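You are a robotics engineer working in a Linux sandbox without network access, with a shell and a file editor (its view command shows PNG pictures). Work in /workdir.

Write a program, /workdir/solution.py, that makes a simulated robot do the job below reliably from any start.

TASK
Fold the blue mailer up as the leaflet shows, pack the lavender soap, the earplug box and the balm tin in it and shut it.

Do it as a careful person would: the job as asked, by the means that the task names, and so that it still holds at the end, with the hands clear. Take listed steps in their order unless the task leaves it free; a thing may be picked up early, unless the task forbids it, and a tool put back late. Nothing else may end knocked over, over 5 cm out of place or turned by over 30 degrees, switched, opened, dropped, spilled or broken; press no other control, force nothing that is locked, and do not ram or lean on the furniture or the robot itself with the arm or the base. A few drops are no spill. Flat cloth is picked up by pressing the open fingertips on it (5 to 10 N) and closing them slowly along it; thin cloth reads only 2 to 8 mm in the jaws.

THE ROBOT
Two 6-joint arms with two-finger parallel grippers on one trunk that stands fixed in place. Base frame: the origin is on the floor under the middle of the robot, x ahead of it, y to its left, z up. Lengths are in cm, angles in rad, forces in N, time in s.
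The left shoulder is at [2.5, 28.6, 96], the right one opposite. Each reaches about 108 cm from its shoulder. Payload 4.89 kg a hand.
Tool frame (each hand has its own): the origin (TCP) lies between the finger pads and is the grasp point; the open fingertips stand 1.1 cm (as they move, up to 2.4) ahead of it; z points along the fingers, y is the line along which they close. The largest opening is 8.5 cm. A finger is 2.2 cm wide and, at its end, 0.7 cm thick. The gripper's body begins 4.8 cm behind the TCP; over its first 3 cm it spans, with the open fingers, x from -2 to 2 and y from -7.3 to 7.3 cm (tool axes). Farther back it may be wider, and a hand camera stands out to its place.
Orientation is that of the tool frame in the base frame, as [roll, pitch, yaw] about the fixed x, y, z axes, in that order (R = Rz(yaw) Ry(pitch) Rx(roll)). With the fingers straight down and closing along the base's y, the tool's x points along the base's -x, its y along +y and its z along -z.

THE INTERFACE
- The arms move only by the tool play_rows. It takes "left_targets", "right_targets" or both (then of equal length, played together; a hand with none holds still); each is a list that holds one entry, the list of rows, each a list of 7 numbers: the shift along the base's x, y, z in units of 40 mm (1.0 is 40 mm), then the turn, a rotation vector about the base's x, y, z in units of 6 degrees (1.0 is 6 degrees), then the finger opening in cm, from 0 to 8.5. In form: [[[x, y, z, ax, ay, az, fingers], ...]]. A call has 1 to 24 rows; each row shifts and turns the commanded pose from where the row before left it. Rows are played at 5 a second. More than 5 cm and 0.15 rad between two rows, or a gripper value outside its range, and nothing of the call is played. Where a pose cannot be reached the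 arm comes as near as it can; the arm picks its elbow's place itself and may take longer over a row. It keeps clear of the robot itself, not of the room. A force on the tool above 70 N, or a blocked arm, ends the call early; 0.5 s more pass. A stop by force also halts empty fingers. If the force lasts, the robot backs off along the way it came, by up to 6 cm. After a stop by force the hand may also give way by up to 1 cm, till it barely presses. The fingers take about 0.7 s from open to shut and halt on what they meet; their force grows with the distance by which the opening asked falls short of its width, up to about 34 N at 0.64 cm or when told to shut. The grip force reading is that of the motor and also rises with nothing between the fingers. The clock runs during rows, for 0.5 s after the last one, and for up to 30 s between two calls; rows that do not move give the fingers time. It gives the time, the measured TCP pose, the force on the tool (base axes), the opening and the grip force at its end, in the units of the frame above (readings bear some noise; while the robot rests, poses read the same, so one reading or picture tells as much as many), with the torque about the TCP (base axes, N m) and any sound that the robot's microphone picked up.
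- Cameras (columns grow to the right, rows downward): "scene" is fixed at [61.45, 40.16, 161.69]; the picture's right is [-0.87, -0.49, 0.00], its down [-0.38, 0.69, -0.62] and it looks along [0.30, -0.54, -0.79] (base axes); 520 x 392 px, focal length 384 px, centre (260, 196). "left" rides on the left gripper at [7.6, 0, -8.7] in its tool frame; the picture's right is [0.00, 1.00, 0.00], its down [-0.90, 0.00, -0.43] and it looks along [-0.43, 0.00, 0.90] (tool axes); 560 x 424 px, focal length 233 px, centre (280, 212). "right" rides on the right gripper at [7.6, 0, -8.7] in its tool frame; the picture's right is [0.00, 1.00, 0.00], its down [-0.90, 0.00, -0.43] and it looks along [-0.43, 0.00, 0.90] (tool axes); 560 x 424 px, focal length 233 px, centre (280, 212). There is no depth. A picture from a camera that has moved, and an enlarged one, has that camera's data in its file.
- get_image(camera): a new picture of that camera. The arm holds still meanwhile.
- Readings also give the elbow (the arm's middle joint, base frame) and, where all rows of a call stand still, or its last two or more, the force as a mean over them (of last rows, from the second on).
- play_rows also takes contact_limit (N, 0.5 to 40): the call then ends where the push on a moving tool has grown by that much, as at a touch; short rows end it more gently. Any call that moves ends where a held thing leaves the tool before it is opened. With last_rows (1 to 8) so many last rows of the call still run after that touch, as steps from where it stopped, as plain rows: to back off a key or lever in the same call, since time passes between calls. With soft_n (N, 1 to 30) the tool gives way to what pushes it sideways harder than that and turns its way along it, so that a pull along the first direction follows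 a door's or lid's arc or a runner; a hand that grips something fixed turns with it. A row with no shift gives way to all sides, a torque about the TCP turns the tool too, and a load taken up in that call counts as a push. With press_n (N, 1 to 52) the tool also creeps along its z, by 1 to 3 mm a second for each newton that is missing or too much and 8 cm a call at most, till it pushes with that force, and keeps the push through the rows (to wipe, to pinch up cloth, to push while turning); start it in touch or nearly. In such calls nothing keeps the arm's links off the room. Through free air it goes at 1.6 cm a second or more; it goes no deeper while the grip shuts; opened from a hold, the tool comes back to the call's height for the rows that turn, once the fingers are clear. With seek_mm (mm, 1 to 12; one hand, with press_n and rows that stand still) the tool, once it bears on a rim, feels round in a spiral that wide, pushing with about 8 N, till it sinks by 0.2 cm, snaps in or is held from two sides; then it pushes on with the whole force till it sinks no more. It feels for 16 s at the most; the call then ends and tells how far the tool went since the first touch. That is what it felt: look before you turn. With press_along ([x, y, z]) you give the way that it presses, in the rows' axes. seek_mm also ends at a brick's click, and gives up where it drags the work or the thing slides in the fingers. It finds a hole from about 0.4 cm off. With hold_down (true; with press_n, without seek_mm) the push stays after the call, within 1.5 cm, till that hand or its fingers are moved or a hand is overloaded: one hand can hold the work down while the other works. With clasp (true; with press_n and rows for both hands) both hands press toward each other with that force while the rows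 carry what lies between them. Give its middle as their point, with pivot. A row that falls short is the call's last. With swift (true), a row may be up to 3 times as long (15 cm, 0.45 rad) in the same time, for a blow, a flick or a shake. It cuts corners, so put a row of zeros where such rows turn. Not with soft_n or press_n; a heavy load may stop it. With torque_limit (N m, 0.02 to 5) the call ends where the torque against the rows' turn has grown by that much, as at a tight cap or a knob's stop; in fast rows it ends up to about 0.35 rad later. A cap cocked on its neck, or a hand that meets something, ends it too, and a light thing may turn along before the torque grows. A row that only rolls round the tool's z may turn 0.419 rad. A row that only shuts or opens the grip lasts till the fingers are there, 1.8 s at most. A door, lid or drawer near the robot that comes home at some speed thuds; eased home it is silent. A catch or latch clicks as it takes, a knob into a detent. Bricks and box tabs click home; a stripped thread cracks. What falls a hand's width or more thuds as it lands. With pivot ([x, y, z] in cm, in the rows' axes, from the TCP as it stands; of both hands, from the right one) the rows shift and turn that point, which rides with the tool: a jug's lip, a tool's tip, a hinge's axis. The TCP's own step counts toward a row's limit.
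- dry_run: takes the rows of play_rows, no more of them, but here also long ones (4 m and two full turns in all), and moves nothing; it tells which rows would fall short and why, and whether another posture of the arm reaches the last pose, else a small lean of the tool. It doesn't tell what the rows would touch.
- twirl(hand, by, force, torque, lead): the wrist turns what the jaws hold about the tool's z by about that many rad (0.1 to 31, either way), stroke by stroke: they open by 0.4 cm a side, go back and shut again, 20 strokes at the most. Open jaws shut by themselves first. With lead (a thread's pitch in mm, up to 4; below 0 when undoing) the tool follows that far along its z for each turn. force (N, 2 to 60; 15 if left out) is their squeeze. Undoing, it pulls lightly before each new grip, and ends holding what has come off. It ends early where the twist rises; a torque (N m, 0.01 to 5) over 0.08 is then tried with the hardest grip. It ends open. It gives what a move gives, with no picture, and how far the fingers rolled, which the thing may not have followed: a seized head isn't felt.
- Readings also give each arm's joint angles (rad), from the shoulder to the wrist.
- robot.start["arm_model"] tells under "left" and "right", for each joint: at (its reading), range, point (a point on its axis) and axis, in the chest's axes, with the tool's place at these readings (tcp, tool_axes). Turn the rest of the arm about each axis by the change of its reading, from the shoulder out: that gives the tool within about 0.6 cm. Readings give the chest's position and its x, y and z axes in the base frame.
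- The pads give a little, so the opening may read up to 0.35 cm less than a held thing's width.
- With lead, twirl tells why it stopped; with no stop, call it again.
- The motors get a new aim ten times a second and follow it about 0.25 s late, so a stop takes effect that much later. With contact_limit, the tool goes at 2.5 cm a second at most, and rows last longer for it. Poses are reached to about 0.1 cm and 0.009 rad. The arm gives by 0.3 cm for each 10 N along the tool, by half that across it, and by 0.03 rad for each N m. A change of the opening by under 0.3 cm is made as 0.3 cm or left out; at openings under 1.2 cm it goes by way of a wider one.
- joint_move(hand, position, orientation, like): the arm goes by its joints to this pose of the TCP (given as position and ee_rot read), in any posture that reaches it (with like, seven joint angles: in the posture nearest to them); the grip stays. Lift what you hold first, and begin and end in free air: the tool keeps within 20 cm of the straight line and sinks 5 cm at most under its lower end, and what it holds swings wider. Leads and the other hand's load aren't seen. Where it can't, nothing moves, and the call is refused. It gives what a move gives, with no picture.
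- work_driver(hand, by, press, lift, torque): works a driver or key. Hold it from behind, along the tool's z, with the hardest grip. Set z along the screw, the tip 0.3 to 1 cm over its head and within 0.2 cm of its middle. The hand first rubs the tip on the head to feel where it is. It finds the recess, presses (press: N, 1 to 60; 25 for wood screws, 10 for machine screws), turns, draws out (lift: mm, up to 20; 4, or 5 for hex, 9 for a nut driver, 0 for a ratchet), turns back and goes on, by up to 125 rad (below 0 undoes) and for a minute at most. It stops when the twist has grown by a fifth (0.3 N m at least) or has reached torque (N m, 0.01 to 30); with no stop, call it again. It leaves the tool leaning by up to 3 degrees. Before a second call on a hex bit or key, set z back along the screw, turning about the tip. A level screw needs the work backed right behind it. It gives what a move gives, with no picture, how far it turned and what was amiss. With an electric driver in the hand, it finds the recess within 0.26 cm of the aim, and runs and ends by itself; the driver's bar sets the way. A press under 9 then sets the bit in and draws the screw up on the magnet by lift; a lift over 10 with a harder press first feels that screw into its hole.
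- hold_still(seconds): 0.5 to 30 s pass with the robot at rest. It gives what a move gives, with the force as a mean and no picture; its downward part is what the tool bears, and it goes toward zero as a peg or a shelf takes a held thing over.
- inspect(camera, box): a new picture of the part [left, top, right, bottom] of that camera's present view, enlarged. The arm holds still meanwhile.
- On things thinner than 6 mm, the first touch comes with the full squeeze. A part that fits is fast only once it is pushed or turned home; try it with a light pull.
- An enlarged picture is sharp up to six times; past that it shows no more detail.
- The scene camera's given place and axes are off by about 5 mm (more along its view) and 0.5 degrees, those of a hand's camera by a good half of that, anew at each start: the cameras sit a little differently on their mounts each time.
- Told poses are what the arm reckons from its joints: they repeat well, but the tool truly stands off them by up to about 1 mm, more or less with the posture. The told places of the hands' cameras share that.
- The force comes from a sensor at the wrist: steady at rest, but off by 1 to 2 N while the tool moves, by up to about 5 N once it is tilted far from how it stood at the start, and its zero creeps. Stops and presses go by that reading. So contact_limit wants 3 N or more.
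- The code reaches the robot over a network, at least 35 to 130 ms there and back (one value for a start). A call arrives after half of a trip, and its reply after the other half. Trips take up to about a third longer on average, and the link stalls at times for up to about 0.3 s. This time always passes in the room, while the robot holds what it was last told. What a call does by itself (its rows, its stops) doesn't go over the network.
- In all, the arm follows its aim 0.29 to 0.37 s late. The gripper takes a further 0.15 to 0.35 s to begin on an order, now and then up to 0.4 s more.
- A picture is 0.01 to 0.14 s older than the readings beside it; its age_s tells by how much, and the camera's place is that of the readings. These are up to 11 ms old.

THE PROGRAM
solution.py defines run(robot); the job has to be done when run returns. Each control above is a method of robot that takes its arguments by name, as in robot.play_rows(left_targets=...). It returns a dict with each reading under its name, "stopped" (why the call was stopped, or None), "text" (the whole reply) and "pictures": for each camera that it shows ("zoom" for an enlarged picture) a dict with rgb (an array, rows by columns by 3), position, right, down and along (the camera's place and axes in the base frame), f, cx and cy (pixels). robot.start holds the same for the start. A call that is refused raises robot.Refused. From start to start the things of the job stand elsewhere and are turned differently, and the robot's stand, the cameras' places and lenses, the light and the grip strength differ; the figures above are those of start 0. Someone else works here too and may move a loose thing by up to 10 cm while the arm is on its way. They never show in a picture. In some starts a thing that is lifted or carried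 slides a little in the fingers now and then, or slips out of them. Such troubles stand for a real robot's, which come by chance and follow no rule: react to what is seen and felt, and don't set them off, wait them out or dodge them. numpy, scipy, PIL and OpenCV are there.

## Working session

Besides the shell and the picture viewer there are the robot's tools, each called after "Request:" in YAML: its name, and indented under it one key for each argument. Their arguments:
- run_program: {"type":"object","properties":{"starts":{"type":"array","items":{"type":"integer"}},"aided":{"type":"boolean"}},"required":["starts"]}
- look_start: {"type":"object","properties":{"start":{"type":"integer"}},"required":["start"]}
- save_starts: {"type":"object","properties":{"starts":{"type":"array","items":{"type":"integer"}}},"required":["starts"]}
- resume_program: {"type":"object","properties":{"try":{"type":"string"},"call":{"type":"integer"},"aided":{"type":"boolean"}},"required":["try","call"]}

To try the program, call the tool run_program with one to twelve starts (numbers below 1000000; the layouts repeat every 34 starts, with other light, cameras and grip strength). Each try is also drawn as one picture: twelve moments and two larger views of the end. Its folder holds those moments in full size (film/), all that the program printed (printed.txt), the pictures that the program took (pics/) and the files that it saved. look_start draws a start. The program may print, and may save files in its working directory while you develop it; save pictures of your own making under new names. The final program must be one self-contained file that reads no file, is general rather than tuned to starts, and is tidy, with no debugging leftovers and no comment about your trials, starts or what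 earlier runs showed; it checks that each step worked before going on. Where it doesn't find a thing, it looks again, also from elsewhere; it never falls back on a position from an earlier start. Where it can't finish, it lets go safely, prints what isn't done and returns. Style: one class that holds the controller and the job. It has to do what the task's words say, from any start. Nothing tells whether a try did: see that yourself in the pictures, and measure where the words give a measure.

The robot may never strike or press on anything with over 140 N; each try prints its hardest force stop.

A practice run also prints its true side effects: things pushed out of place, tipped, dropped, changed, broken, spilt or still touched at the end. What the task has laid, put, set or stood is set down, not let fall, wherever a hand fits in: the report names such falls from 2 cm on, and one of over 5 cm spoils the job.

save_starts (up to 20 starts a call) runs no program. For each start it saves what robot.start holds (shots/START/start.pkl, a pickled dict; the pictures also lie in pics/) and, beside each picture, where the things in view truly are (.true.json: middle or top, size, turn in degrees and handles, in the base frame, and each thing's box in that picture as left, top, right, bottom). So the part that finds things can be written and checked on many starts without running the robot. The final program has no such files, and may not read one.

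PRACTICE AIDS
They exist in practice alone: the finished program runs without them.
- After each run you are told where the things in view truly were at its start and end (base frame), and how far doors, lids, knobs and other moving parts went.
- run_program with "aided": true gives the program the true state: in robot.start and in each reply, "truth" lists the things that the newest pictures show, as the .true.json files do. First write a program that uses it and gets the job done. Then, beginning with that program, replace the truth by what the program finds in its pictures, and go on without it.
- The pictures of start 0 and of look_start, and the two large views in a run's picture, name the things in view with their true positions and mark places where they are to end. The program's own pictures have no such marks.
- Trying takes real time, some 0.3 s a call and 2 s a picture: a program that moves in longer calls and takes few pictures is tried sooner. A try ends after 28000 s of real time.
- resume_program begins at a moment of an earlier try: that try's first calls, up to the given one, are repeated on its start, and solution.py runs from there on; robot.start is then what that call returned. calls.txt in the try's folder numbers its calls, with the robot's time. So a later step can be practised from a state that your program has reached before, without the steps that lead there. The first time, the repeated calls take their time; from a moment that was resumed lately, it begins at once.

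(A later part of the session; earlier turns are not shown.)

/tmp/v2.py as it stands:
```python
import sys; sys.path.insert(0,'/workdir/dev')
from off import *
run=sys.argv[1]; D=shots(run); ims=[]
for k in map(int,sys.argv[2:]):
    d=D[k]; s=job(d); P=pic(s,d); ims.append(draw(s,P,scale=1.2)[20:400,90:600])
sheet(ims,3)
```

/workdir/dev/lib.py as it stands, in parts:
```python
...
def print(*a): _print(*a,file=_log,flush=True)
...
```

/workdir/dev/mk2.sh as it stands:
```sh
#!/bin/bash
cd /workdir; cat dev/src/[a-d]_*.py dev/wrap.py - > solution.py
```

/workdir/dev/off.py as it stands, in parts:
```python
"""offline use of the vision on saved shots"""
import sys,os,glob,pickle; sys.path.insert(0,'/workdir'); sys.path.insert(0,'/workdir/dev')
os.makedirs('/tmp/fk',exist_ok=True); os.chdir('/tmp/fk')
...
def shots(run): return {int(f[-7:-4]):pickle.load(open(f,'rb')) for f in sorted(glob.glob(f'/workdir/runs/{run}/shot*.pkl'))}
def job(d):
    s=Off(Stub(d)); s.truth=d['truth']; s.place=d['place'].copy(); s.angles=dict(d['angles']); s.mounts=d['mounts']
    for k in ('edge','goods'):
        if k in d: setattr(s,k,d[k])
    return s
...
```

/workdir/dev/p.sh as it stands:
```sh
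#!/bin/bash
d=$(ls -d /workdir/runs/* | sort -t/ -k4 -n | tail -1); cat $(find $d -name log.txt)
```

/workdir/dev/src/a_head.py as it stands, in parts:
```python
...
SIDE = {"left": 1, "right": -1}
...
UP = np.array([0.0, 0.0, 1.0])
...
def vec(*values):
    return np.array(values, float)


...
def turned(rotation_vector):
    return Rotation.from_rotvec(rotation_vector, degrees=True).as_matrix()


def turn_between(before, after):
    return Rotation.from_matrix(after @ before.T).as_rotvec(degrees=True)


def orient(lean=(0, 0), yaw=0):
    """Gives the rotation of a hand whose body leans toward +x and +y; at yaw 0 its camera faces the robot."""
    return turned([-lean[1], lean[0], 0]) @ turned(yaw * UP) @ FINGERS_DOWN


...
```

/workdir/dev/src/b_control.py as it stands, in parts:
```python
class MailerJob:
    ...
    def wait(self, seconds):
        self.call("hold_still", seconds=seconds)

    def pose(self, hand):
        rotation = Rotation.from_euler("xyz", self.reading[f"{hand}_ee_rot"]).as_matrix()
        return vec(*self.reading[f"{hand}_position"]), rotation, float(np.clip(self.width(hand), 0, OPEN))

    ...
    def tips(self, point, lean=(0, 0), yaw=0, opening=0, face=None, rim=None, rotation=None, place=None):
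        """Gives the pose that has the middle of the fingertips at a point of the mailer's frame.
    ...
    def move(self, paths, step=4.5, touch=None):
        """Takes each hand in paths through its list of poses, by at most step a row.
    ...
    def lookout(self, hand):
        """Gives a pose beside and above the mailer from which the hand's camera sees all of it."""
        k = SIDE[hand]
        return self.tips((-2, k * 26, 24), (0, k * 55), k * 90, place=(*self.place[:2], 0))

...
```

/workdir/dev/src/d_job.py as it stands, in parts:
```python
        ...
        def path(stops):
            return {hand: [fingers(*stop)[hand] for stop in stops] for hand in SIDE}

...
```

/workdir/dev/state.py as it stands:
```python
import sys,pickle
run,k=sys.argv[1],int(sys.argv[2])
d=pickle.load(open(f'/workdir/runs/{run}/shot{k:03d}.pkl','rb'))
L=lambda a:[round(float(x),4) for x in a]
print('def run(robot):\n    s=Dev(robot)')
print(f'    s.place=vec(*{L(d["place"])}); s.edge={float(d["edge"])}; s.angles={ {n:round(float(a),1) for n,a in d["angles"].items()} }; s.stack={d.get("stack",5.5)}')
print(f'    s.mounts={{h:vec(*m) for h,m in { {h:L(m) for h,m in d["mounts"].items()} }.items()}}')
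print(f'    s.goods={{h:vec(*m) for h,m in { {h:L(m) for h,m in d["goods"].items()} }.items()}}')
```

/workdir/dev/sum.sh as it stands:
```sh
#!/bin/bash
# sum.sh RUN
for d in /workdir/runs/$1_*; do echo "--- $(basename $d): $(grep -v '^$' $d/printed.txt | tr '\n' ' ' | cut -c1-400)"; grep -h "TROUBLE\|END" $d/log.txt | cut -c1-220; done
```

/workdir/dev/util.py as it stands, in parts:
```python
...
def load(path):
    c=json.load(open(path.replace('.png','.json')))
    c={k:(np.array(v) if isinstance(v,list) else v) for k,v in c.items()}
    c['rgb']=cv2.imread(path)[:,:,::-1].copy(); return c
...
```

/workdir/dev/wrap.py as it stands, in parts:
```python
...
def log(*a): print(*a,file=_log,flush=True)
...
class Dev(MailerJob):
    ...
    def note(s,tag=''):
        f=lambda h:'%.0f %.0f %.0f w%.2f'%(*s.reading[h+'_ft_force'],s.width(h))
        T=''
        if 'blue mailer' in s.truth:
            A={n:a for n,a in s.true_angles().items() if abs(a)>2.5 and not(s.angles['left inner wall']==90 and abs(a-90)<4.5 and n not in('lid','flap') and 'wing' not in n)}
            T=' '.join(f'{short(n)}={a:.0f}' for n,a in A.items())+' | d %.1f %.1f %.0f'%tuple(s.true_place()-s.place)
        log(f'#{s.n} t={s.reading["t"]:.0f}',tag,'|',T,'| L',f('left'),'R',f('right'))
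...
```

```bash
cd /workdir && cp -r dev/src dev/src_045; dev/sum.sh 045 | cut -c1-200; awk '/== crease_flap/{f=1} f' runs/045_start220/log.txt | grep -v "share" | cut -c1-190 | head -60
```

```text
--- 045_start212: The mailer is folded, packed and shut. 
#302 t=671 END | L=90 F=90 LWg=92 RWg=92 | d -0.0 0.0 0 | L -3 -0 -1 w0.00 R 0 2 2 w0.00
--- 045_start216: The mailer is folded, packed and shut. 
#107 t=223 TROUBLE the right side doesn't overhang the table's edge | FW=86 BW=85 LFE=92 LBE=95 RFE=100 RBE=88 | d 0.2 0.2 0 | L -1 0 18 w0.29 R -0 -2 -2 w0.00
#320 t=670 END | L=89 F=90 LWg=91 RWg=90 RWT=82 RIW=98 | d 0.0 0.1 -0 | L -1 -1 -4 w0.00 R -1 -2 -2 w0.00
--- 045_start217: The mailer is folded, packed and shut. 
#303 t=656 END | L=90 F=90 LWg=91 RWg=90 | d 0.0 -0.0 0 | L -0 2 2 w0.00 R 1 -2 -2 w0.00
--- 045_start218: The mailer is folded, packed and shut. 
#284 t=614 END | L=90 F=90 LWg=91 RWg=92 RWT=85 | d -0.1 -0.0 -0 | L -1 -1 -1 w0.00 R 1 0 2 w0.00
--- 045_start220: Stopped: the lid has sprung back to 45 degrees. Not done: shut the lid. 
#72 t=100 TROUBLE the blank doesn't follow the fingers |  | d 0.1 -0.2 0 | L 0 1 -2 w0.00 R 1 4 2 w0.00
#347 t=716 TROUBLE the lid has sprung back to 55 degrees | L=54 F=58 LWg=89 LWT=85 LIW=95 RWg=90 | d 0.1 -0.0 -1 | L -0 1 -2 w0.00 R 2 4 1 w0.00
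#369 t=761 TROUBLE the right hand is held up | L=69 F=89 LWg=89 LWT=85 RWg=90 | d 1.2 -0.2 1 | L 0 1 3 w6.29 R -0 0 1 w0.00
#406 t=846 TROUBLE the lid has sprung back to 45 degrees | L=54 F=58 LWg=89 RWg=90 | d 0.1 -0.0 -0 | L -1 1 -2 w0.00 R 1 4 2 w0.00
#409 t=847 END | L=54 F=58 LWg=89 RWg=90 | d 0.1 -0.1 -0 | L -1 1 -1 w0.00 R 1 4 1 w0.00
--- 045_start221: The mailer is folded, packed and shut. 
#297 t=657 END | L=90 F=90 LWg=92 RWg=92 | d -0.1 -0.1 0 | L 0 -0 -1 w0.00 R -1 1 2 w0.00
== crease_flap  #275
#277 t=541 confirm 49/53 | LWT=84 LIW=95 | d 0.1 -0.1 -0 | L -0 1 -2 w0.00 R 2 0 2 w3.00
#283 t=554 flap turned | F=80 LWT=84 LIW=95 | d 0.2 0.1 -0 | L -1 2 -0 w0.33 R 4 3 6 w0.96
#289 t=573 flap over | L=4 F=127 LWT=84 LIW=95 | d 0.1 -0.0 -0 | L -1 2 4 w0.00 R 4 0 7 w0.96
#293 t=583 look FW=88 BW=88 L=6 F=72 | F=73 LWT=84 LIW=95 | d 0.0 -0.5 -1 | L -1 1 -1 w0.00 R 1 -0 8 w0.96
== crease_wing ('left',) #293
#295 t=592 wing over | F=73 LWg=157 LWT=84 LIW=95 | d 0.0 -0.5 -1 | L -2 2 -1 w0.00 R 3 0 6 w0.96
#302 t=605 look FW=88 BW=88 L=6 F=72 LWg=80 | F=73 LWg=89 LWT=84 LIW=95 | d 0.1 -0.2 0 | L 0 1 -2 w0.00 R 1 0 6 w0.96
== crease_wing ('right',) #302
#304 t=610 confirm 38/45 | F=73 LWg=89 LWT=84 LIW=95 | d 0.1 -0.2 0 | L -1 2 1 w3.00 R 4 1 7 w0.96
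#311 t=627 wing over | L=-3 F=73 LWg=89 LWT=84 LIW=96 RWg=159 | d 0.1 -0.0 0 | L -1 3 6 w0.96 R 1 2 3 w0.00
#318 t=640 look FW=88 BW=88 L=6 F=72 LWg=80 RWg=80 | F=71 LWg=89 LWT=84 LIW=96 RWg=90 | d -0.0 0.1 0 | L -2 2 4 w0.96 R 2 4 2 w0.00
== shut  #318
#323 t=649 look FW=88 BW=88 L=6 F=72 LWg=80 RWg=80 | F=71 LWg=89 LWT=84 LIW=95 RWg=90 | d 0.0 -0.1 -0 | L -1 1 -2 w0.00 R 2 3 1 w0.00
#326 t=656 confirm 37/37 | F=71 LWg=89 LWT=84 LIW=95 RWg=90 | d 0.0 -0.1 -0 | L -0 0 0 w6.33 R 0 1 0 w0.00
#328 t=661 held | F=71 LWg=88 LWT=85 LIW=95 RWg=90 | d 0.3 -0.3 -1 | L -2 1 10 w6.40 R 0 1 0 w0.00
   #330 stopped in row 8 (left hand): the held thing left the tool; the commanded pose is now the measured one 
#331 t=671 lid over | L=76 F=71 LWg=89 LWT=85 LIW=95 RWg=90 | d -0.7 -0.7 -5 | L -1 1 1 w6.29 R 1 2 2 w0.00
#333 t=678 creased | L=45 F=71 LWg=89 LWT=85 LIW=95 RWg=90 | d -0.7 -0.7 -5 | L -0 1 1 w6.33 R 1 1 1 w0.00
#334 t=682 steered | L=62 F=97 LWg=89 LWT=85 LIW=95 RWg=90 | d 1.3 -0.5 -1 | L 0 -0 1 w6.29 R 0 1 2 w0.00
#335 t=686 tucked | L=54 F=73 LWg=89 LWT=85 LIW=95 RWg=90 | d 1.3 -0.5 -1 | L -0 1 1 w6.29 R -1 1 1 w0.00
#337 t=691 pressed | L=87 F=47 LWg=89 LWT=85 LIW=95 RWg=90 | d 1.3 -0.6 -1 | L 0 1 -0 w6.29 R -3 0 13 w0.00
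#347 t=716 look FW=88 BW=88 L=55 | L=54 F=58 LWg=89 LWT=85 LIW=95 RWg=90 | d 0.1 -0.0 -1 | L -0 1 -2 w0.00 R 2 4 1 w0.00
#347 t=716 TROUBLE the lid has sprung back to 55 degrees | L=54 F=58 LWg=89 LWT=85 LIW=95 RWg=90 | d 0.1 -0.0 -1 | L -0 1 -2 w0.00 R 2 4 1 w0.00
#356 t=728 look FW=88 BW=88 L=58 F=55 | L=54 F=58 LWg=89 LWT=85 LIW=95 RWg=90 | d 0.1 -0.2 -1 | L -0 2 -1 w0.00 R 2 4 2 w0.00
#359 t=729 look FW=88 BW=88 L=58 F=55 | L=54 F=58 LWg=89 LWT=85 LIW=95 RWg=90 | d 0.1 -0.2 -1 | L -1 1 -2 w0.00 R 2 3 2 w0.00
#362 t=736 confirm 46/47 | L=54 F=58 LWg=89 LWT=85 LIW=95 RWg=90 | d 0.1 -0.2 -1 | L -1 1 -1 w6.36 R -0 2 0 w0.00
#364 t=741 held | L=54 F=58 LWg=89 LWT=85 LIW=95 RWg=90 | d 0.2 -0.2 -1 | L -3 1 12 w6.51 R 0 1 0 w0.00
#366 t=749 lid over | L=77 F=58 LWg=89 LWT=85 LIW=95 RWg=90 | d 0.2 -0.2 -1 | L -3 1 13 w6.40 R 1 1 1 w0.00
#368 t=756 creased | L=54 F=58 LWg=89 LWT=85 LIW=95 RWg=90 | d 0.2 -0.2 -1 | L -2 1 13 w6.40 R 1 1 0 w0.00
   #369 stopped in row 11 (right hand): touch; the commanded pose now lies on the row's line, as far along as the tool got 
#369 t=761 TROUBLE the right hand is held up | L=69 F=89 LWg=89 LWT=85 RWg=90 | d 1.2 -0.2 1 | L 0 1 3 w6.29 R -0 0 1 w0.00
   #374 stopped in row 3 (left hand): the held thing left the tool; the commanded pose is now the measured one 
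#380 t=780 look FW=88 BW=88 L=57 F=71 | L=53 F=73 LWg=89 LWT=85 RWg=90 | d 0.0 -0.2 -1 | L -0 1 -2 w0.00 R 2 3 2 w0.00
#383 t=782 look FW=88 BW=88 L=57 F=71 | L=53 F=73 LWg=89 LWT=85 RWg=90 | d 0.0 -0.2 -1 | L -1 2 -2 w0.00 R 2 3 1 w0.00
#386 t=789 confirm 30/30 | L=53 F=73 LWg=89 LWT=85 RWg=90 | d 0.0 -0.2 -1 | L -1 1 -0 w6.29 R 0 2 -0 w0.00
#388 t=792 held | L=53 F=73 LWg=89 LWT=85 RWg=90 | d 0.0 -0.2 -1 | L -1 0 12 w6.40 R 0 1 0 w0.00
#390 t=800 lid over | L=76 F=73 LWg=89 LWT=85 RWg=90 | d 0.0 -0.2 -1 | L -1 -0 12 w6.40 R -0 0 1 w0.00
#392 t=808 creased | L=54 F=73 LWg=89 LWT=85 RWg=90 | d 0.0 -0.2 -1 | L -2 0 12 w6.40 R 1 1 1 w0.00
#393 t=812 steered | L=75 F=84 LWg=89 RWg=90 | d 1.0 -0.1 3 | L 1 1 9 w6.40 R -4 -3 4 w0.00
#394 t=816 tucked | L=54 F=73 LWg=89 RWg=90 | d 1.0 -0.1 3 | L 1 1 10 w6.40 R 0 1 -0 w0.00
#396 t=820 pressed | L=86 F=48 LWg=89 RWg=90 | d 1.0 -0.1 3 | L 1 1 10 w6.40 R 0 -1 12 w0.00
#406 t=846 look FW=88 BW=88 L=45 | L=54 F=58 LWg=89 RWg=90 | d 0.1 -0.0 -0 | L -1 1 -2 w0.00 R 1 4 2 w0.00
#406 t=846 TROUBLE the lid has sprung back to 45 degrees | L=54 F=58 LWg=89 RWg=90 | d 0.1 -0.0 -0 | L -1 1 -2 w0.00 R 1 4 2 w0.00
#409 t=847 look FW=88 BW=88 L=58 F=55 | L=54 F=58 LWg=89 RWg=90 | d 0.1 -0.1 -0 | L -1 1 -1 w0.00 R 1 4 1 w0.00
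#409 t=847 END | L=54 F=58 LWg=89 RWg=90 | d 0.1 -0.1 -0 | L -1 1 -1 w0.00 R 1 4 1 w0.00
```

```bash
cd /workdir && awk '/== lock_right/{f=1} /== pack/{f=0} f' runs/045_start216/log.txt | grep -v "share" | cut -c1-170 | head -40; for d in runs/045*; do grep -h -A3 "drawn down" $d/log.txt | cut -c1-130 | grep -v share | head -2; done
```

```text
== lock_right_side  #107
#107 t=223 TROUBLE the right side doesn't overhang the table's edge | FW=86 BW=85 LFE=92 LBE=95 RFE=100 RBE=88 | d 0.2 0.2 0 | L -1 0 18 w0.29 R -0 -2 -2 w0.00
#113 t=235 look FW=79 BW=74 L=3 LFE=91 LBE=91 RFE=99 RBE=99 ROW=-3 RWT=3 RIW=3 | FW=79 BW=76 LFE=92 LBE=92 RFE=100 RBE=88 | d 0.1 -0.0 0 | L -1 -1 -3 w0.00 R -1 -2 -2 w0.
#116 t=239 confirm 200/202 | FW=79 BW=76 LFE=92 LBE=92 RFE=100 RBE=88 | d 0.1 -0.0 0 | L -0 0 -1 w0.00 R 0 -1 -0 w0.00
#123 t=248 look FW=79 BW=74 L=3 LFE=91 LBE=91 RFE=99 RBE=99 ROW=-3 RWT=3 RIW=3 | FW=79 BW=76 LFE=92 LBE=92 RFE=100 RBE=88 | d 0.1 0.1 0 | L -1 -0 -4 w0.00 R -0 -2 -2 w0.0
#125 t=258 round ears | FW=79 BW=75 LFE=92 LBE=92 RFE=100 RBE=88 | d 0.1 0.1 0 | L 0 -1 0 w4.00 R -0 -2 -1 w0.00
#128 t=263 drawn down | FW=92 BW=89 LFE=90 LBE=91 RFE=100 RBE=88 | d 0.1 0.1 0 | L -4 4 18 w0.32 R -0 -2 -1 w0.00
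#130 t=264 look FW=95 BW=88 L=3 LFE=91 LBE=91 RFE=99 RBE=99 ROW=-3 RWT=3 RIW=3 | FW=92 BW=89 LFE=90 LBE=91 RFE=100 RBE=88 | d 0.0 0.2 1 | L -5 3 19 w0.32 R -0 -2 -2 w0.00
#132 t=273 side up | FW=92 BW=89 LFE=91 LBE=92 RFE=100 RBE=89 ROW=88 | d 0.5 0.2 3 | L -0 1 17 w0.32 R -0 -3 -2 w0.00
#135 t=281 look FW=88 BW=88 L=3 LFE=91 LBE=91 RFE=99 RBE=99 ROW=36 RWT=3 RIW=3 | FW=92 BW=89 LFE=91 LBE=92 RFE=100 RBE=88 ROW=88 | d -0.1 0.1 1 | L -0 1 17 w0.32 R -0 -2 
#138 t=290 stood up | FW=92 BW=89 LFE=91 LBE=91 RFE=100 RBE=88 ROW=86 RWT=4 RIW=4 | d -0.1 0.1 1 | L -1 2 19 w0.32 R -0 -0 0 w7.05
#139 t=292 eased | FW=92 BW=88 LFE=91 LBE=91 RFE=100 RBE=88 ROW=87 RWT=4 RIW=3 | d 0.1 0.1 -0 | L -0 0 -0 w0.32 R 0 -0 0 w7.05
#140 t=298 rolled | FW=91 BW=88 LFE=90 LBE=90 RFE=93 RBE=89 ROW=88 RWT=81 RIW=69 | d 0.1 0.0 -0 | L 1 -1 -0 w0.29 R -0 1 1 w3.31
#142 pinched OW 90.0 WT 70.9 IW 109.2 tab v7.75 z0.30 FW 90.0 BW 86.6 | -1 -0 8 w0.93 g18 | other 0 0 0 w0.29 g22 | d 0.07 0.11 -0.2
   #143 None heard: click
#143 seated OW 89.8 WT 80.3 IW 99.0 tab v7.61 z0.20 FW 90.0 BW 86.6 | -2 -0 9 w1.48 g0 | other -1 0 0 w0.32 g22 | d 0.07 0.11 -0.2
#144 squeezed OW 89.7 WT 81.3 IW 99.1 tab v7.76 z0.19 FW 90.0 BW 86.6 | -3 0 12 w0.96 g18 | other -1 -0 -0 w0.29 g22 | d 0.07 0.11 -0.2
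== lock_left_side  #144
#149 t=317 look FW=88 BW=88 L=3 LFE=91 LBE=91 | FW=90 BW=88 LFE=90 LBE=90 RFE=90 RBE=90 ROW=90 RWT=81 RIW=99 | d 0.0 0.0 -0 | L -2 -1 -4 w0.00 R 0 0 8 w0.93
#151 t=326 side up | FW=90 BW=88 LFE=90 LBE=90 LOW=90 RFE=90 RBE=90 ROW=90 RWT=82 RIW=99 | d 0.1 0.0 -1 | L -2 2 -4 w0.00 R 2 1 8 w0.96
#154 t=332 look FW=88 BW=88 L=3 LFE=91 LBE=91 LOW=39 | FW=90 BW=88 LFE=90 LBE=90 LOW=90 RFE=90 RBE=90 ROW=90 RWT=82 RIW=99 | d -0.0 -0.1 -0 | L -0 -0 -4 w0.00 R -3 1 10 w
#157 t=342 stood up | FW=90 BW=88 LFE=90 LBE=90 LOW=87 LWT=4 LIW=3 RFE=90 RBE=90 ROW=90 RWT=82 RIW=99 | d -0.0 -0.1 -0 | L -0 0 0 w6.99 R 0 0 8 w0.93
#158 t=347 rolled | FW=90 BW=88 LFE=90 LBE=90 LOW=90 LWT=99 LIW=50 RFE=90 RBE=90 ROW=90 RWT=82 RIW=98 | d -0.1 -0.2 -0 | L -0 -2 3 w3.28 R 1 1 8 w0.93
#160 pinched OW 89.9 WT 73.3 IW 106.9 tab v7.75 z0.27 FW 90.0 BW 88.3 | -2 -2 6 w0.96 g19 | other 1 1 8 w0.93 g18 | d -0.05 -0.08 -0.2
   #161 None heard: click
#161 seated OW 89.7 WT 83.6 IW 95.8 tab v7.62 z0.17 FW 90.0 BW 88.3 | -2 1 8 w1.48 g1 | other -1 2 8 w0.93 g17 | d -0.05 -0.08 -0.2
#162 squeezed OW 89.7 WT 86.2 IW 94.1 tab v7.74 z0.14 FW 90.0 BW 88.3 | -0 1 6 w0.96 g18 | other 0 1 8 w0.93 g17 | d -0.05 -0.08 -0.2
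#84 t=180 drawn down | FW=89 BW=89 LFE=92 LBE=92 | d 0.1 0.2 0 | L -2 2 14 w0.33 R -1 -2 23 w8.55
#87 t=187 look FW=95 BW=87 LFE=91 LBE=91 | FW=90 BW=89 LFE=92 LBE=92 | d 0.1 0.2 0 | L -3 3 15 w0.33 R 1 2 2 w0.00
#94 t=185 drawn down | FW=84 BW=83 LFE=92 LBE=95 | d 0.2 0.0 0 | L -6 -2 21 w0.32 R -4 -1 29 w8.61
#97 t=191 look BW=82 L=3 LFE=91 LBE=91 | FW=85 BW=85 LFE=92 LBE=94 | d 0.4 0.3 -1 | L -5 -0 21 w0.29 R -1 -2 -2 w0.00
#94 t=194 drawn down | FW=85 BW=88 LFE=89 LBE=89 | d 0.1 -0.0 0 | L -8 0 22 w0.28 R -4 -1 26 w8.61
#97 t=200 look BW=87 L=3 LFE=91 LBE=91 | FW=85 BW=88 LFE=89 LBE=89 | d 0.1 0.0 0 | L -8 3 23 w0.28 R 0 -1 -2 w0.00
#74 t=161 drawn down | FW=91 BW=90 LFE=89 LBE=89 | d 0.0 -0.1 -0 | L -11 4 22 w0.32 R -4 -1 24 w8.61
#77 t=167 look FW=95 BW=89 L=3 LFE=91 LBE=91 | FW=92 BW=91 LFE=89 LBE=88 | d 0.1 0.2 -0 | L -6 3 21 w0.32 R 0 1 1 w0.00
#137 t=249 drawn down | FW=90 BW=90 LFE=89 LBE=88 | d 0.2 -0.1 -0 | L -3 2 17 w0.33 R -4 -2 28 w8.55
#140 t=254 look FW=95 BW=88 L=3 LFE=91 LBE=91 | FW=90 BW=90 LFE=88 LBE=88 | d 0.4 0.5 -0 | L -5 3 18 w0.33 R 1 4 2 w0.00
#94 t=196 drawn down | FW=92 BW=89 LFE=89 LBE=89 | d 0.0 -0.1 -0 | L -5 2 17 w0.32 R -1 -0 20 w8.56
#97 t=202 look FW=100 BW=89 L=3 LFE=91 LBE=91 | FW=92 BW=90 LFE=89 LBE=89 | d -0.1 -0.1 0 | L -5 3 18 w0.32 R -1 2 2 w0.00
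```

```bash
cd /workdir && for d in runs/042* runs/045*; do echo "-- $d"; awk '/== shut/{f=1} f' $d/log.txt | grep -E "held \||lid over|creased|steered|tucked|pressed" | head -6 | sed -E 's/^#[0-9]+ t=[0-9]+ //; s/[LR](WT|IW)=[0-9]+ //g; s/ w[0-9.]+//g' | awk '{printf "%s ## ", $0} NR%3==0{print ""}' | cut -c1-260; done
```

```text
-- runs/042_start0
held | F=71 LWg=91 RWg=92 | d -0.0 -0.1 -0 | L -3 1 14 R -0 -1 -0 ## lid over | L=77 F=71 LWg=91 RWg=92 | d -0.0 -0.1 -0 | L -3 2 14 R -0 -1 2 ## creased | L=45 F=71 LWg=91 RWg=92 | d -0.0 -0.1 -0 | L -2 1 14 R -1 0 -0 ## 
steered | L=61 F=114 LWg=91 RWg=92 | d -0.0 -0.1 -0 | L -2 1 14 R -2 -1 1 ## tucked | L=60 F=108 LWg=91 RWg=92 | d -0.0 -0.1 -0 | L -1 1 13 R 0 -1 1 ## pressed | L=90 F=89 LWg=91 RWg=92 | d -0.0 -0.1 -0 | L -2 2 13 R 0 -1 3 ## 
-- runs/042_start25
held | F=74 LWg=91 RWg=91 | d 0.2 0.1 -1 | L -2 -0 16 R 1 1 0 ## lid over | L=77 F=73 LWg=91 RWg=91 | d 0.2 0.1 -1 | L -3 -1 19 R 2 -0 2 ## creased | L=45 F=73 LWg=91 RWg=90 | d 0.2 0.1 -1 | L -3 -1 18 R 1 0 0 ## 
steered | L=60 F=112 LWg=91 RWg=90 | d 0.2 0.1 -1 | L -3 -1 18 R -1 1 2 ## tucked | L=59 F=108 LWg=91 RWg=90 | d 0.2 0.1 -1 | L -1 -0 18 R 1 -0 0 ## pressed | L=90 F=90 LWg=91 RWg=90 | d 0.2 0.1 -1 | L -1 -1 18 R 1 1 3 ## 
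-- runs/042_start3
held | F=72 LWg=92 RWg=92 | d -0.1 0.0 -0 | L -2 0 18 R -1 -1 0 ## lid over | L=77 F=72 LWg=92 RWg=92 | d 0.0 -0.1 -0 | L -2 -0 17 R -1 0 2 ## creased | L=45 F=72 LWg=92 RWg=92 | d 0.0 -0.1 -1 | L -2 -0 17 R -2 -1 2 ## 
steered | L=60 F=116 LWg=92 RWg=92 | d 0.0 -0.1 -0 | L -2 0 17 R -4 -1 3 ## tucked | L=59 F=108 LWg=92 RWg=92 | d 0.0 -0.1 -0 | L -2 -0 16 R 0 -0 0 ## pressed | L=90 F=90 LWg=92 RWg=92 | d 0.0 -0.1 -1 | L -2 0 16 R 0 -0 3 ## 
-- runs/042_start45
-- runs/042_start63
held | F=73 LWg=91 RWg=90 | d 0.1 -0.2 -1 | L -3 1 17 R -0 -1 -1 ## lid over | L=77 F=73 LWg=91 RWg=90 | d 0.1 -0.2 -1 | L -2 -0 16 R 0 1 2 ## creased | L=45 F=73 LWg=91 RWg=90 | d 0.1 -0.2 -1 | L -3 1 17 R 0 0 -0 ## 
steered | L=60 F=110 LWg=91 RWg=90 | d 0.1 -0.2 -1 | L -3 1 16 R -1 0 1 ## tucked | L=59 F=108 LWg=91 RWg=90 | d 0.1 -0.2 -1 | L -3 1 17 R -0 0 0 ## pressed | L=90 F=90 LWg=91 RWg=90 | d 0.1 -0.2 -1 | L -3 1 16 R 1 0 3 ## 
-- runs/042_start9
held | F=72 LWg=91 RWg=91 | d 0.0 -0.1 0 | L -3 0 17 R 1 -1 2 ## lid over | L=76 F=72 LWg=91 RWg=91 | d 0.0 -0.1 -1 | L -3 1 17 R 2 -1 3 ## creased | L=45 F=72 LWg=91 RWg=91 | d 0.0 -0.1 -1 | L -3 -1 17 R -0 -2 1 ## 
steered | L=60 F=116 LWg=91 RWg=91 | d 0.0 -0.1 0 | L -3 -1 16 R -1 -2 2 ## tucked | L=59 F=108 LWg=91 RWg=91 | d 0.0 -0.1 0 | L -2 0 17 R 1 -0 2 ## pressed | L=90 F=90 LWg=91 RWg=91 | d 0.0 -0.1 0 | L -2 0 16 R 2 -0 4 ## 
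-- runs/045_start212
held | F=73 LWg=92 RWg=92 | d -0.0 0.1 -0 | L -2 0 16 R 0 0 2 ## lid over | L=77 F=73 LWg=92 RWg=92 | d -0.0 0.1 -0 | L -2 0 16 R 1 1 4 ## creased | L=45 F=73 LWg=92 RWg=92 | d -0.0 0.1 -0 | L -1 0 16 R 1 0 1 ## 
steered | L=60 F=116 LWg=92 RWg=92 | d -0.0 0.1 -0 | L -1 0 16 R -1 0 2 ## tucked | L=59 F=108 LWg=92 RWg=92 | d -0.0 0.1 -0 | L -2 -0 16 R 0 0 2 ## pressed | L=90 F=90 LWg=92 RWg=92 | d -0.0 0.1 -0 | L -1 0 16 R 1 1 4 ## 
-- runs/045_start216
held | F=72 LWg=91 RWg=91 | d 0.0 0.1 -0 | L -3 0 16 R -0 -1 -1 ## lid over | L=76 F=72 LWg=91 RWg=90 | d 0.0 -0.0 -0 | L -2 -0 17 R 0 0 2 ## creased | L=45 F=72 LWg=91 RWg=90 | d 0.0 -0.0 -0 | L -3 0 18 R 0 -0 -1 ## 
steered | L=60 F=114 LWg=91 RWg=90 | d 0.0 -0.0 -0 | L -2 0 17 R -2 -1 1 ## tucked | L=59 F=108 LWg=91 RWg=90 | d 0.0 -0.0 -0 | L -2 0 17 R -0 -0 0 ## pressed | L=89 F=90 LWg=91 RWg=90 | d 0.0 -0.0 -0 | L -2 0 17 R 1 -0 2 ## 
-- runs/045_start217
held | F=75 LWg=91 RWg=90 | d 0.1 -0.1 0 | L -3 1 18 R 1 -0 -1 ## lid over | L=77 F=75 LWg=91 RWg=90 | d 0.1 -0.1 0 | L -2 -1 18 R 0 -0 2 ## creased | L=45 F=75 LWg=91 RWg=90 | d 0.1 -0.1 0 | L -2 -0 18 R 0 -0 0 ## 
steered | L=61 F=116 LWg=91 RWg=90 | d 0.1 -0.1 0 | L -2 -0 18 R -1 -0 0 ## tucked | L=60 F=108 LWg=91 RWg=90 | d 0.1 -0.1 0 | L -2 1 18 R 0 0 0 ## pressed | L=90 F=90 LWg=91 RWg=90 | d 0.1 -0.1 0 | L -2 1 18 R 1 0 2 ## 
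-- runs/045_start218
held | F=71 LWg=91 RWg=92 | d -0.1 -0.1 -1 | L -2 0 19 R -0 0 1 ## lid over | L=76 F=71 LWg=91 RWg=92 | d -0.1 -0.1 -1 | L -1 -1 12 R 1 0 2 ## creased | L=45 F=71 LWg=91 RWg=92 | d -0.1 -0.1 -1 | L -2 -1 13 R 0 0 0 ## 
steered | L=62 F=117 LWg=91 RWg=92 | d -0.1 -0.1 -1 | L -1 -1 12 R -1 -0 1 ## tucked | L=59 F=108 LWg=91 RWg=92 | d -0.1 -0.1 -1 | L -1 -1 13 R 0 0 1 ## pressed | L=90 F=90 LWg=91 RWg=92 | d -0.1 -0.1 -1 | L -1 -1 13 R 1 -0 2 ## 
-- runs/045_start220
held | F=71 LWg=88 RWg=90 | d 0.3 -0.3 -1 | L -2 1 10 R 0 1 0 ## lid over | L=76 F=71 LWg=89 RWg=90 | d -0.7 -0.7 -5 | L -1 1 1 R 1 2 2 ## creased | L=45 F=71 LWg=89 RWg=90 | d -0.7 -0.7 -5 | L -0 1 1 R 1 1 1 ## 
steered | L=62 F=97 LWg=89 RWg=90 | d 1.3 -0.5 -1 | L 0 -0 1 R 0 1 2 ## tucked | L=54 F=73 LWg=89 RWg=90 | d 1.3 -0.5 -1 | L -0 1 1 R -1 1 1 ## pressed | L=87 F=47 LWg=89 RWg=90 | d 1.3 -0.6 -1 | L 0 1 -0 R -3 0 13 ## 
-- runs/045_start221
held | F=73 LWg=92 RWg=92 | d -0.1 -0.1 -0 | L -2 0 15 R -0 -0 2 ## lid over | L=77 F=73 LWg=92 RWg=92 | d -0.1 -0.1 -0 | L -2 0 16 R 0 0 3 ## creased | L=45 F=73 LWg=92 RWg=92 | d -0.1 -0.1 -0 | L -2 -0 16 R 0 -1 1 ## 
steered | L=61 F=118 LWg=92 RWg=92 | d -0.1 -0.1 -0 | L -2 0 16 R -2 -0 2 ## tucked | L=59 F=108 LWg=92 RWg=92 | d -0.1 -0.1 -0 | L -2 -0 16 R 1 -0 1 ## pressed | L=90 F=90 LWg=92 RWg=92 | d -0.1 -0.1 -0 | L -2 0 16 R 1 0 3 ## 
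```

```bash
cd /workdir && python3 - <<'E'
import pickle,glob,numpy as np
np.set_printoptions(precision=2,suppress=True)
for f in sorted(glob.glob('runs/045_start220/shot*.pkl')):
    k=int(f[-7:-4]); d=pickle.load(open(f,'rb'))
    if 12<k<100 and d['camera']=='right':
        m=d['truth']['blue mailer']; print(k,d['place'],np.array([*m['centre'][:2],m['yaw']+90]),round(d['edge'],2))
E
grep -n "== pack\|== shut\|== lock_left" runs/045_start216/log.txt; awk '/== pack/{f=1} f' runs/045_start216/log.txt | head -5 | cut -c1-150
```

```text
15 [ 74.11 -20.44 -34.71] [ 74.2 -20.5 -35. ] 61.94
22 [ 65.04 -16.     0.  ] [ 68.7 -15.3 -18. ] 61.94
25 [ 68.63 -15.22 -18.  ] [ 68.7 -15.3 -18. ] 61.94
32 [ 65.04 -16.     0.  ] [ 67.  -15.6  -9. ] 61.94
35 [ 66.91 -15.48  -8.86] [ 67.  -15.6  -9. ] 61.94
42 [ 65.04 -16.     0.  ] [ 66.1 -15.8  -5. ] 61.94
45 [ 65.94 -15.73  -4.44] [ 66.1 -15.8  -5. ] 61.94
52 [ 65.04 -16.     0.  ] [ 65.8 -15.9  -3. ] 61.94
55 [ 65.75 -15.74  -3.31] [ 65.8 -15.9  -3. ] 61.94
62 [ 65.04 -16.     0.  ] [ 65.8 -15.9  -3. ] 61.94
65 [ 65.71 -15.81  -3.22] [ 65.8 -15.9  -3. ] 61.94
72 [ 65.04 -16.     0.  ] [ 65.8 -16.   -3. ] 61.94
75 [ 65.69 -15.8   -3.12] [ 65.8 -16.   -3. ] 61.94
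78 [ 65.77 -15.82  -3.13] [ 65.8 -16.   -3. ] 61.94
85 [65.04 -9.    0.  ] [65.3 -8.8  0. ] 61.94
88 [65.26 -8.66 -0.44] [65.3 -8.8  0. ] 61.94
59:== lock_left_side  #144
71:== pack ('lavender soap',) #162
86:== pack ('earplug box',) #200
99:== pack ('balm tin',) #224
127:== shut  #291
== pack ('lavender soap',) #162
   share 0.94
#176 t=382 look FW=88 BW=88 L=3 | RWT=82 RIW=98 | d -0.0 -0.0 0 | L -1 -0 -3 w0.00 R -0 -2 -2 w0.00
#179 t=388 lavender soap seen [ 86.04  18.92 -45.22] | RWT=82 RIW=98 | d -0.0 -0.0 0 | L 0 -0 0 w7.19 R -0 -2 -1 w0.00
#181 t=390 lavender soap seen [ 86.09  18.62 -45.47] | RWT=82 RIW=98 | d -0.0 -0.0 0 | L -0 -0 -1 w7.19 R -0 -2 -1 w0.00
```

```bash
cd /workdir && python3 /tmp/v2.py 045_start220 54 55 71 && sed -n 55,72p runs/045_start220/calls.txt | cut -c1-260
```

```text
55 76.2 s get_image
56 77.4 s play_rows
57 78.7 s play_rows
58 81.5 s play_rows
59 82.6 s play_rows
60 86.2 s play_rows
61 86.2 s get_image
62 86.3 s get_image
63 90.0 s play_rows
64 90.1 s get_image
65 90.2 s get_image
66 91.3 s play_rows
67 92.7 s play_rows
68 95.4 s play_rows
69 96.6 s play_rows
70 100.1 s play_rows
71 100.2 s get_image
72 100.3 s get_image
```

View /workdir/view/a.png

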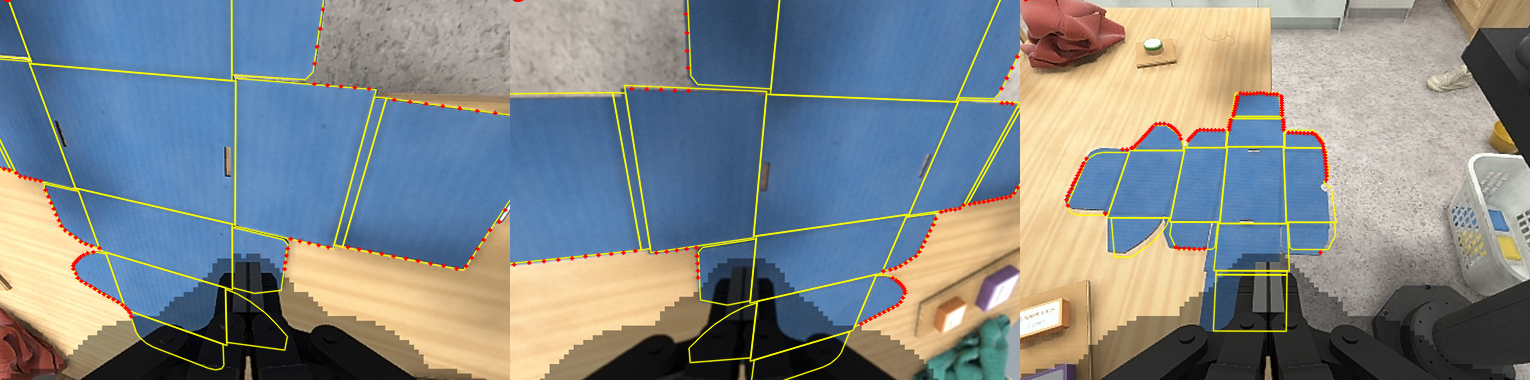

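```bash
cd /workdir && (python3 dev/state.py 045_start220 55; cat <<'E'
    def fingers(height, place):
        unturn = turned(-place[2] * UP)
        return {hand: [s.tips((2, 12 * k, height), face=UP, rotation=unturn @ orient((-10, 20 * k)), place=place)] for hand, k in SIDE.items()}
    s.move(fingers(1.2,s.place)); s.note('1.2')
    for h in (0.5,0.3,0.1,-0.1,-0.25):
        s.move(fingers(h,s.place),0.5); s.note('h %.2f'%h); log(s.reading['left_position'],s.aim['left'][0],s.reading['left_joint angles'])
    for i in range(1,5):
        s.move(fingers(-0.25,s.place+vec(-0.25,0,1)*i),2.5); s.note('slide')
    s.move(fingers(-0.6,s.place+vec(-0.25,0,1)*4),2.5); s.note('deeper')
    for i in range(5,8):
        s.move(fingers(-0.6,s.place+vec(-0.25,0,1)*i),2.5); s.note('slide')
E
) | dev/mk2.sh
```

```text
(no output)
```

Request:
resume_program:
  try: "045_start220"
  call: 55
  aided: true

```text
start 220: the program ran to its end; ended at 90 s after 14 calls; force stops 0; side effects: post right side is still touched; post left side is still touched; picture: runs/046_start220/film.png
truly, at the start (base frame, cm): blue mailer middle [74.2, -20.5, 74.1], turned -125.0 degrees; lavender soap middle [88.0, 15.3, 75.8], turned -161.0 degrees; blue mailer inside top [74.5, -20.7, 74.3], turned -125.0 degrees; earplug box middle [90.9, 7.0, 75.7], turned -161.0 degrees; balm tin middle [89.6, -55.7, 75.7], turned -76.0 degrees; blue mailer right inner wall middle [62.5, -37.3, 74.1], turned to -0.0 degrees (shut 90.0, open 0.0); blue mailer right wall top middle [64.8, -33.9, 74.1], turned to -0.0 degrees (shut 90.0, open 0.0); blue mailer right outer wall middle [67.2, -30.5, 74.1], turned to -0.0 degrees (shut 90.0, open 0.0); blue mailer right back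 ear middle [75.6, -34.0, 74.1], turned to -0.0 degrees (shut 90.0, open 0.0); blue mailer right lid wing middle [83.0, -38.8, 74.1], turned to 0.0 degrees (shut 90.0, open 0.0); blue mailer right front ear middle [61.0, -23.9, 74.1], turned to -0.0 degrees (shut 90.0, open 0.0); blue mailer back wall middle [81.6, -25.6, 74.1], turned to -0.0 degrees (shut 90.0, open 0.0); small cork mat middle [89.6, -55.7, 74.4], turned 14.0 degrees; blue mailer lid middle [88.8, -30.7, 74.1], turned to -0.0 degrees (shut 90.0, open 0.0); blue mailer front wall middle [66.8, -15.4, 74.1], turned to 0.0 degrees (shut 90.0, open 0.0); blue mailer tuck flap middle [95.8, -35.5, 74.1], turned to -0.0 degrees (shut 90.0, open 0.0)
truly, at the end (base frame, cm): blue mailer middle [65.3, -15.8, 74.1], turned -91.0 degrees; lavender soap middle [88.0, 15.3, 75.8], turned -161.0 degrees; blue mailer inside top [65.7, -15.8, 74.3], turned -91.0 degrees; earplug box middle [90.9, 7.0, 75.7], turned -161.0 degrees; balm tin middle [89.6, -55.7, 75.7], turned -76.0 degrees; blue mailer left outer wall middle [65.6, -3.6, 74.1], turned to -0.0 degrees (shut 90.0, open 0.0); blue mailer right outer wall middle [65.0, -28.0, 74.1], turned to -0.0 degrees (shut 90.0, open 0.0); blue mailer left wall top middle [65.7, 0.6, 74.1], turned to 0.1 degrees (shut 90.0, open 0.0); blue mailer right wall top middle [64.9, -32.2, 74.1], turned to 0.1 degrees (shut 90.0, open 0.0); blue mailer left inner wall middle [65.8, 4.7, 74.2], turned to 0.1 degrees (shut 90.0, open 0.0); blue mailer right back ear middle [73.9, -26.3, 74.2], turned to 0.0 degrees (shut 90.0, open 0.0); blue mailer right inner wall middle [64.8, -36.3, 74.2], turned to 0.0 degrees (shut 90.0, open 0.0); blue mailer left front ear middle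 [56.7, -5.3, 74.2], turned to 0.0 degrees (shut 90.0, open 0.0); blue mailer left back ear middle [74.4, -5.7, 74.2], turned to 0.0 degrees (shut 90.0, open 0.0); blue mailer right front ear middle [56.2, -25.9, 74.2], turned to 0.0 degrees (shut 90.0, open 0.0); blue mailer back wall middle [74.3, -16.0, 74.2], turned to 0.0 degrees (shut 90.0, open 0.0)
truly, parts that move: blue mailer right inner wall turns from 90 (shut) to 0 (open) degrees: -0 at the start, -0 to -0 on the way, 0 at the end; blue mailer right wall top turns from 90 (shut) to 0 (open) degrees: -0 at the start, -0 to 0.1 on the way, 0.1 at the end; blue mailer right outer wall turns from 90 (shut) to 0 (open) degrees: -0 at the start, -0 to -0 on the way, -0 at the end; blue mailer right back ear turns from 90 (shut) to 0 (open) degrees: -0 at the start, -0 to -0 on the way, 0 at the end; blue mailer right lid wing turns from 90 (shut) to 0 (open) degrees: 0 at the start, 0 to 0 on the way, 0 at the end; blue mailer right front ear turns from 90 (shut) to 0 (open) degrees: -0 at the start, -0 to -0 on the way, 0 at the end; blue mailer back wall turns from 90 (shut) to 0 (open) degrees: -0 at the start, -0 to -0 on the way, 0 at the end; blue mailer lid turns from 90 (shut) to 0 (open) degrees: -0 at the start, -0 to -0 on the way, -0 at the end
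```

```bash
cd /workdir && dev/p.sh | cut -c1-200; grep "held\|drawn" runs/045_start220/log.txt | cut -c1-150
```

```text
#1 t=77 1.2 |  | d 0.0 -0.2 0 | L 0 1 0 w0.00 R 0 1 1 w0.00
#2 t=78 h 0.50 |  | d 0.0 -0.2 0 | L -0 1 -0 w0.00 R 1 1 1 w0.00
[68.05, -3.12, 77.18] [68.04 -3.05 77.16] [0.37, 0.815, 0.0, 1.571, 2.679, 1.312, 0.412]
#3 t=79 h 0.30 |  | d 0.0 -0.2 0 | L 0 1 0 w0.00 R 0 1 1 w0.00
[68.02, -3.11, 77.01] [68.04 -3.05 76.96] [0.37, 0.817, 0.0, 1.571, 2.683, 1.312, 0.412]
#4 t=80 h 0.10 |  | d 0.0 -0.2 0 | L -0 1 0 w0.00 R 1 1 3 w0.00
[68.06, -3.11, 76.79] [68.04 -3.05 76.76] [0.37, 0.82, 0.0, 1.571, 2.686, 1.312, 0.412]
#5 t=81 h -0.10 |  | d 0.0 -0.2 0 | L -0 1 1 w0.00 R 0 2 6 w0.00
[68.04, -3.12, 76.66] [68.04 -3.05 76.56] [0.37, 0.824, 0.0, 1.571, 2.69, 1.312, 0.412]
#6 t=82 h -0.25 |  | d 0.0 -0.2 0 | L -0 1 4 w0.00 R -0 2 8 w0.00
[68.04, -3.12, 76.61] [68.04 -3.05 76.41] [0.37, 0.824, 0.0, 1.571, 2.69, 1.311, 0.41]
#7 t=83 slide |  | d 0.0 -0.2 0 | L 2 1 4 w0.00 R -0 1 8 w0.00
#8 t=84 slide |  | d 0.0 -0.2 0 | L 3 2 3 w0.00 R -0 2 9 w0.00
#9 t=85 slide |  | d 0.0 -0.2 0 | L 2 1 3 w0.00 R 1 -0 8 w0.00
#10 t=86 slide |  | d -0.1 -0.2 0 | L 3 1 4 w0.00 R 1 -0 8 w0.00
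#11 t=87 deeper |  | d -0.1 -0.2 0 | L 0 2 8 w0.00 R -0 -0 16 w0.00
#12 t=88 slide |  | d -0.2 -0.1 0 | L 5 0 8 w0.00 R 0 -1 15 w0.00
#13 t=89 slide |  | d -0.3 -0.1 1 | L 6 1 9 w0.00 R 0 -1 15 w0.00
#14 t=90 slide |  | d -0.5 -0.1 2 | L 5 1 8 w0.00 R 1 -1 15 w0.00
#93 t=128 held | FW=-6 BW=7 L=5 | d -0.1 -0.0 0 | L 0 6 23 w8.55 R 1 3 1 w0.00
#107 t=163 held | BW=73 | d 0.0 -0.1 0 | L -0 2 1 w0.00 R -8 -2 28 w8.55
#119 t=192 held | FW=78 BW=73 | d 0.1 -0.1 -0 | L 0 1 -2 w0.00 R -7 -3 29 w8.55
#137 t=249 drawn down | FW=90 BW=90 LFE=89 LBE=88 | d 0.2 -0.1 -0 | L -3 2 17 w0.33 R -4 -2 28 w8.55
   #185 stopped in row 16 (left hand): the held thing left the tool; the commanded pose is now the measured one 
#328 t=661 held | F=71 LWg=88 LWT=85 LIW=95 RWg=90 | d 0.3 -0.3 -1 | L -2 1 10 w6.40 R 0 1 0 w0.00
   #330 stopped in row 8 (left hand): the held thing left the tool; the commanded pose is now the measured one 
#364 t=741 held | L=54 F=58 LWg=89 LWT=85 LIW=95 RWg=90 | d 0.2 -0.2 -1 | L -3 1 12 w6.51 R 0 1 0 w0.00
#369 t=761 TROUBLE the right hand is held up | L=69 F=89 LWg=89 LWT=85 RWg=90 | d 1.2 -0.2 1 | L 0 1 3 w6.29 R -0 0 1 w0.00
   #374 stopped in row 3 (left hand): the held thing left the tool; the commanded pose is now the measured one 
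#388 t=792 held | L=53 F=73 LWg=89 LWT=85 RWg=90 | d 0.0 -0.2 -1 | L -1 0 12 w6.40 R 0 1 0 w0.00
```

```bash
cd /workdir && echo 'def run(robot): Dev(robot).go()' | dev/mk2.sh && cat > /tmp/aim.py <<'E'
import sys; sys.path.insert(0,'/workdir/dev')
from off import *
for run in sys.argv[1:]:
    D=shots(run)
    for h in SIDE:
        out=[]
        for k,d in D.items():
            if d['camera']!=h or k<13: continue
            s=job(d); L=s.lookout(h); e=s.pose(h)[0]-L[0]
            if np.linalg.norm(e)<0.7: out.append('%d:%.2f,%.2f,%.2f/%.1f'%(k,*e,np.linalg.norm(turn_between(L[1],s.pose(h)[1]))))
        print(run,h,' '.join(out[2:]).replace('0.','.'))
E
python3 /tmp/aim.py 045_start220 045_start216 045_start218
```

```text
045_start220 left 41:.03,.02,-.15/.1 51:.15,.00,-.18/.2 61:-.01,-.08,.03/.2 71:.01,-.12,-.07/.1 74:-.11,-.15,-.09/.2 84:.03,-.13,-.11/.1 100:-.06,-.10,.04/.3 114:.06,-.01,-.03/.2 169:.05,.10,.11/.2 175:.03,.14,.06/.1 180:.08,.08,.12/.3 202:.20,-.02,-.04/.1 226:.07,.05,.00/.2 250:-.04,.07,-.05/.1 264:-.03,.08,-.04/.1 274:-.05,.06,-.05/.1 293:-.09,.17,.05/.3 302:-.22,.07,.02/.4 322:.09,.10,-.08/.2 346:.08,-.09,-.08/.2 355:.13,-.13,-.08/.3 358:.11,-.12,-.08/.3 379:-.01,-.07,.03/.2 382:-.07,-.10,.04/.2 405:-.12,-.01,.09/.3 408:-.16,-.09,.05/.2
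045_start220 right 42:.12,.17,-.11/.1 52:-.09,.21,-.17/.4 62:-.02,.12,-.21/.3 72:-.05,.14,-.18/.2 75:-.04,.19,-.17/.2 85:-.09,-.01,-.25/.2 101:-.06,-.00,-.05/.5 115:-.07,-.06,-.08/.3 140:-.17,-.11,-.04/.5 150:-.14,-.11,-.08/.4 155:-.15,-.07,-.11/.3 203:.02,.02,-.08/.2 216:.08,-.00,-.05/.1 227:.03,.05,-.05/.1 240:.03,-.01,-.04/.1 251:.06,.04,-.07/.2 275:.09,-.10,-.01/.4 318:.06,-.03,.01/.4 323:.07,.01,-.01/.4 347:.17,-.02,-.08/.2 356:.13,-.06,-.06/.2 359:.15,-.00,-.08/.2 380:.09,.09,.08/.3 383:.08,.16,.07/.2 406:-.11,.09,-.21/.4 409:-.12,.09,-.20/.4
045_start216 left 41:-.00,.07,-.10/.4 57:-.06,.11,-.03/.3 71:-.04,-.04,-.07/.3 112:.03,.09,.00/.5 122:.01,-.02,.10/.3 149:-.07,-.04,.12/.1 154:-.10,.06,.17/.3 175:.15,.04,.02/.3 199:.02,.05,-.04/.2 223:.07,.08,-.05/.3 237:.10,.05,-.06/.3 247:.11,.13,-.02/.3 266:.03,.03,-.05/.5 275:.08,.00,-.07/.4 295:.10,.01,-.08/.1 319:.06,-.16,-.02/.1
045_start216 right 42:.03,-.03,-.11/.2 58:.16,-.09,-.15/.2 72:.04,-.10,-.09/.4 97:.05,-.14,-.27/.2 107:.05,-.02,.01/.3 113:.00,-.07,-.02/.4 123:.03,-.00,.14/.5 130:.02,.09,.17/.4 135:.01,.05,.11/.3 176:.11,.01,.02/.5 189:.15,-.03,-.02/.3 200:.10,.01,-.01/.3 213:.07,-.04,-.02/.3 224:.05,-.08,-.03/.3 248:-.02,-.01,-.11/.2 291:.03,.00,-.03/.1 296:.08,.10,-.07/.1 320:-.13,-.00,.16/.3
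045_start218 left 51:-.15,.03,-.01/.4 107:-.06,-.04,-.03/.5 113:-.01,-.08,-.06/.4 118:-.13,-.20,-.09/.2 139:.04,-.02,.11/.2 163:.04,.06,-.07/.5 187:.07,.13,-.09/.2 201:.12,.09,-.08/.2 211:.09,.14,-.07/.2 230:-.09,-.04,.11/.6 239:-.08,-.10,.09/.5 259:.04,-.06,-.30/.5 283:-.02,-.17,-.03/.2
045_start218 right 52:-.30,-.10,-.05/.2 77:-.08,.07,.02/.5 87:-.14,.01,.02/.4 92:-.16,-.02,.09/.3 140:.03,.04,.07/.4 153:.05,.04,.07/.4 164:.06,.07,.05/.4 177:.01,.07,.05/.4 188:.09,.11,.06/.4 212:.02,-.00,-.04/.3 255:-.00,-.05,.03/.2 260:.01,-.04,-.03/.3 284:.09,.01,.07/.3
```

```bash
cd /workdir && (python3 dev/state.py 045_start220 55; cat <<'E'
    s.resync=lambda h:None
    def rep(t):
        log(t,*[f'{h[0]} {s.pose(h)[0]-s.aim[h][0]} {np.linalg.norm(turn_between(s.aim[h][1],s.pose(h)[1])):.2f}' for h in SIDE])
    def P(u,v,z,lean=20): return {h:[s.tips((u,k*v,z),(-10,k*lean))] for h,k in SIDE.items()}
    for i in range(2):
        s.move({h:[s.lookout(h)] for h in SIDE}); rep('lookout'); s.wait(1); rep('  wait')
        s.move(P(2,12,8)); rep('hover'); s.wait(1); rep('  wait')
        s.move(P(2,12,3),0.5); rep('down slow')
        s.move(P(2,12,8),0.5); rep('up slow')
        s.move(P(6,12,8),1); rep('+u')
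        s.move(P(2,12,8),1); rep('-u')
        s.move(P(2,16,8),1); rep('out')
        s.move(P(2,12,8),1); rep('in')
        s.move(P(2,12,7.7),1); rep('down .3')
E
) | dev/mk2.sh
```

```text
(no output)
```

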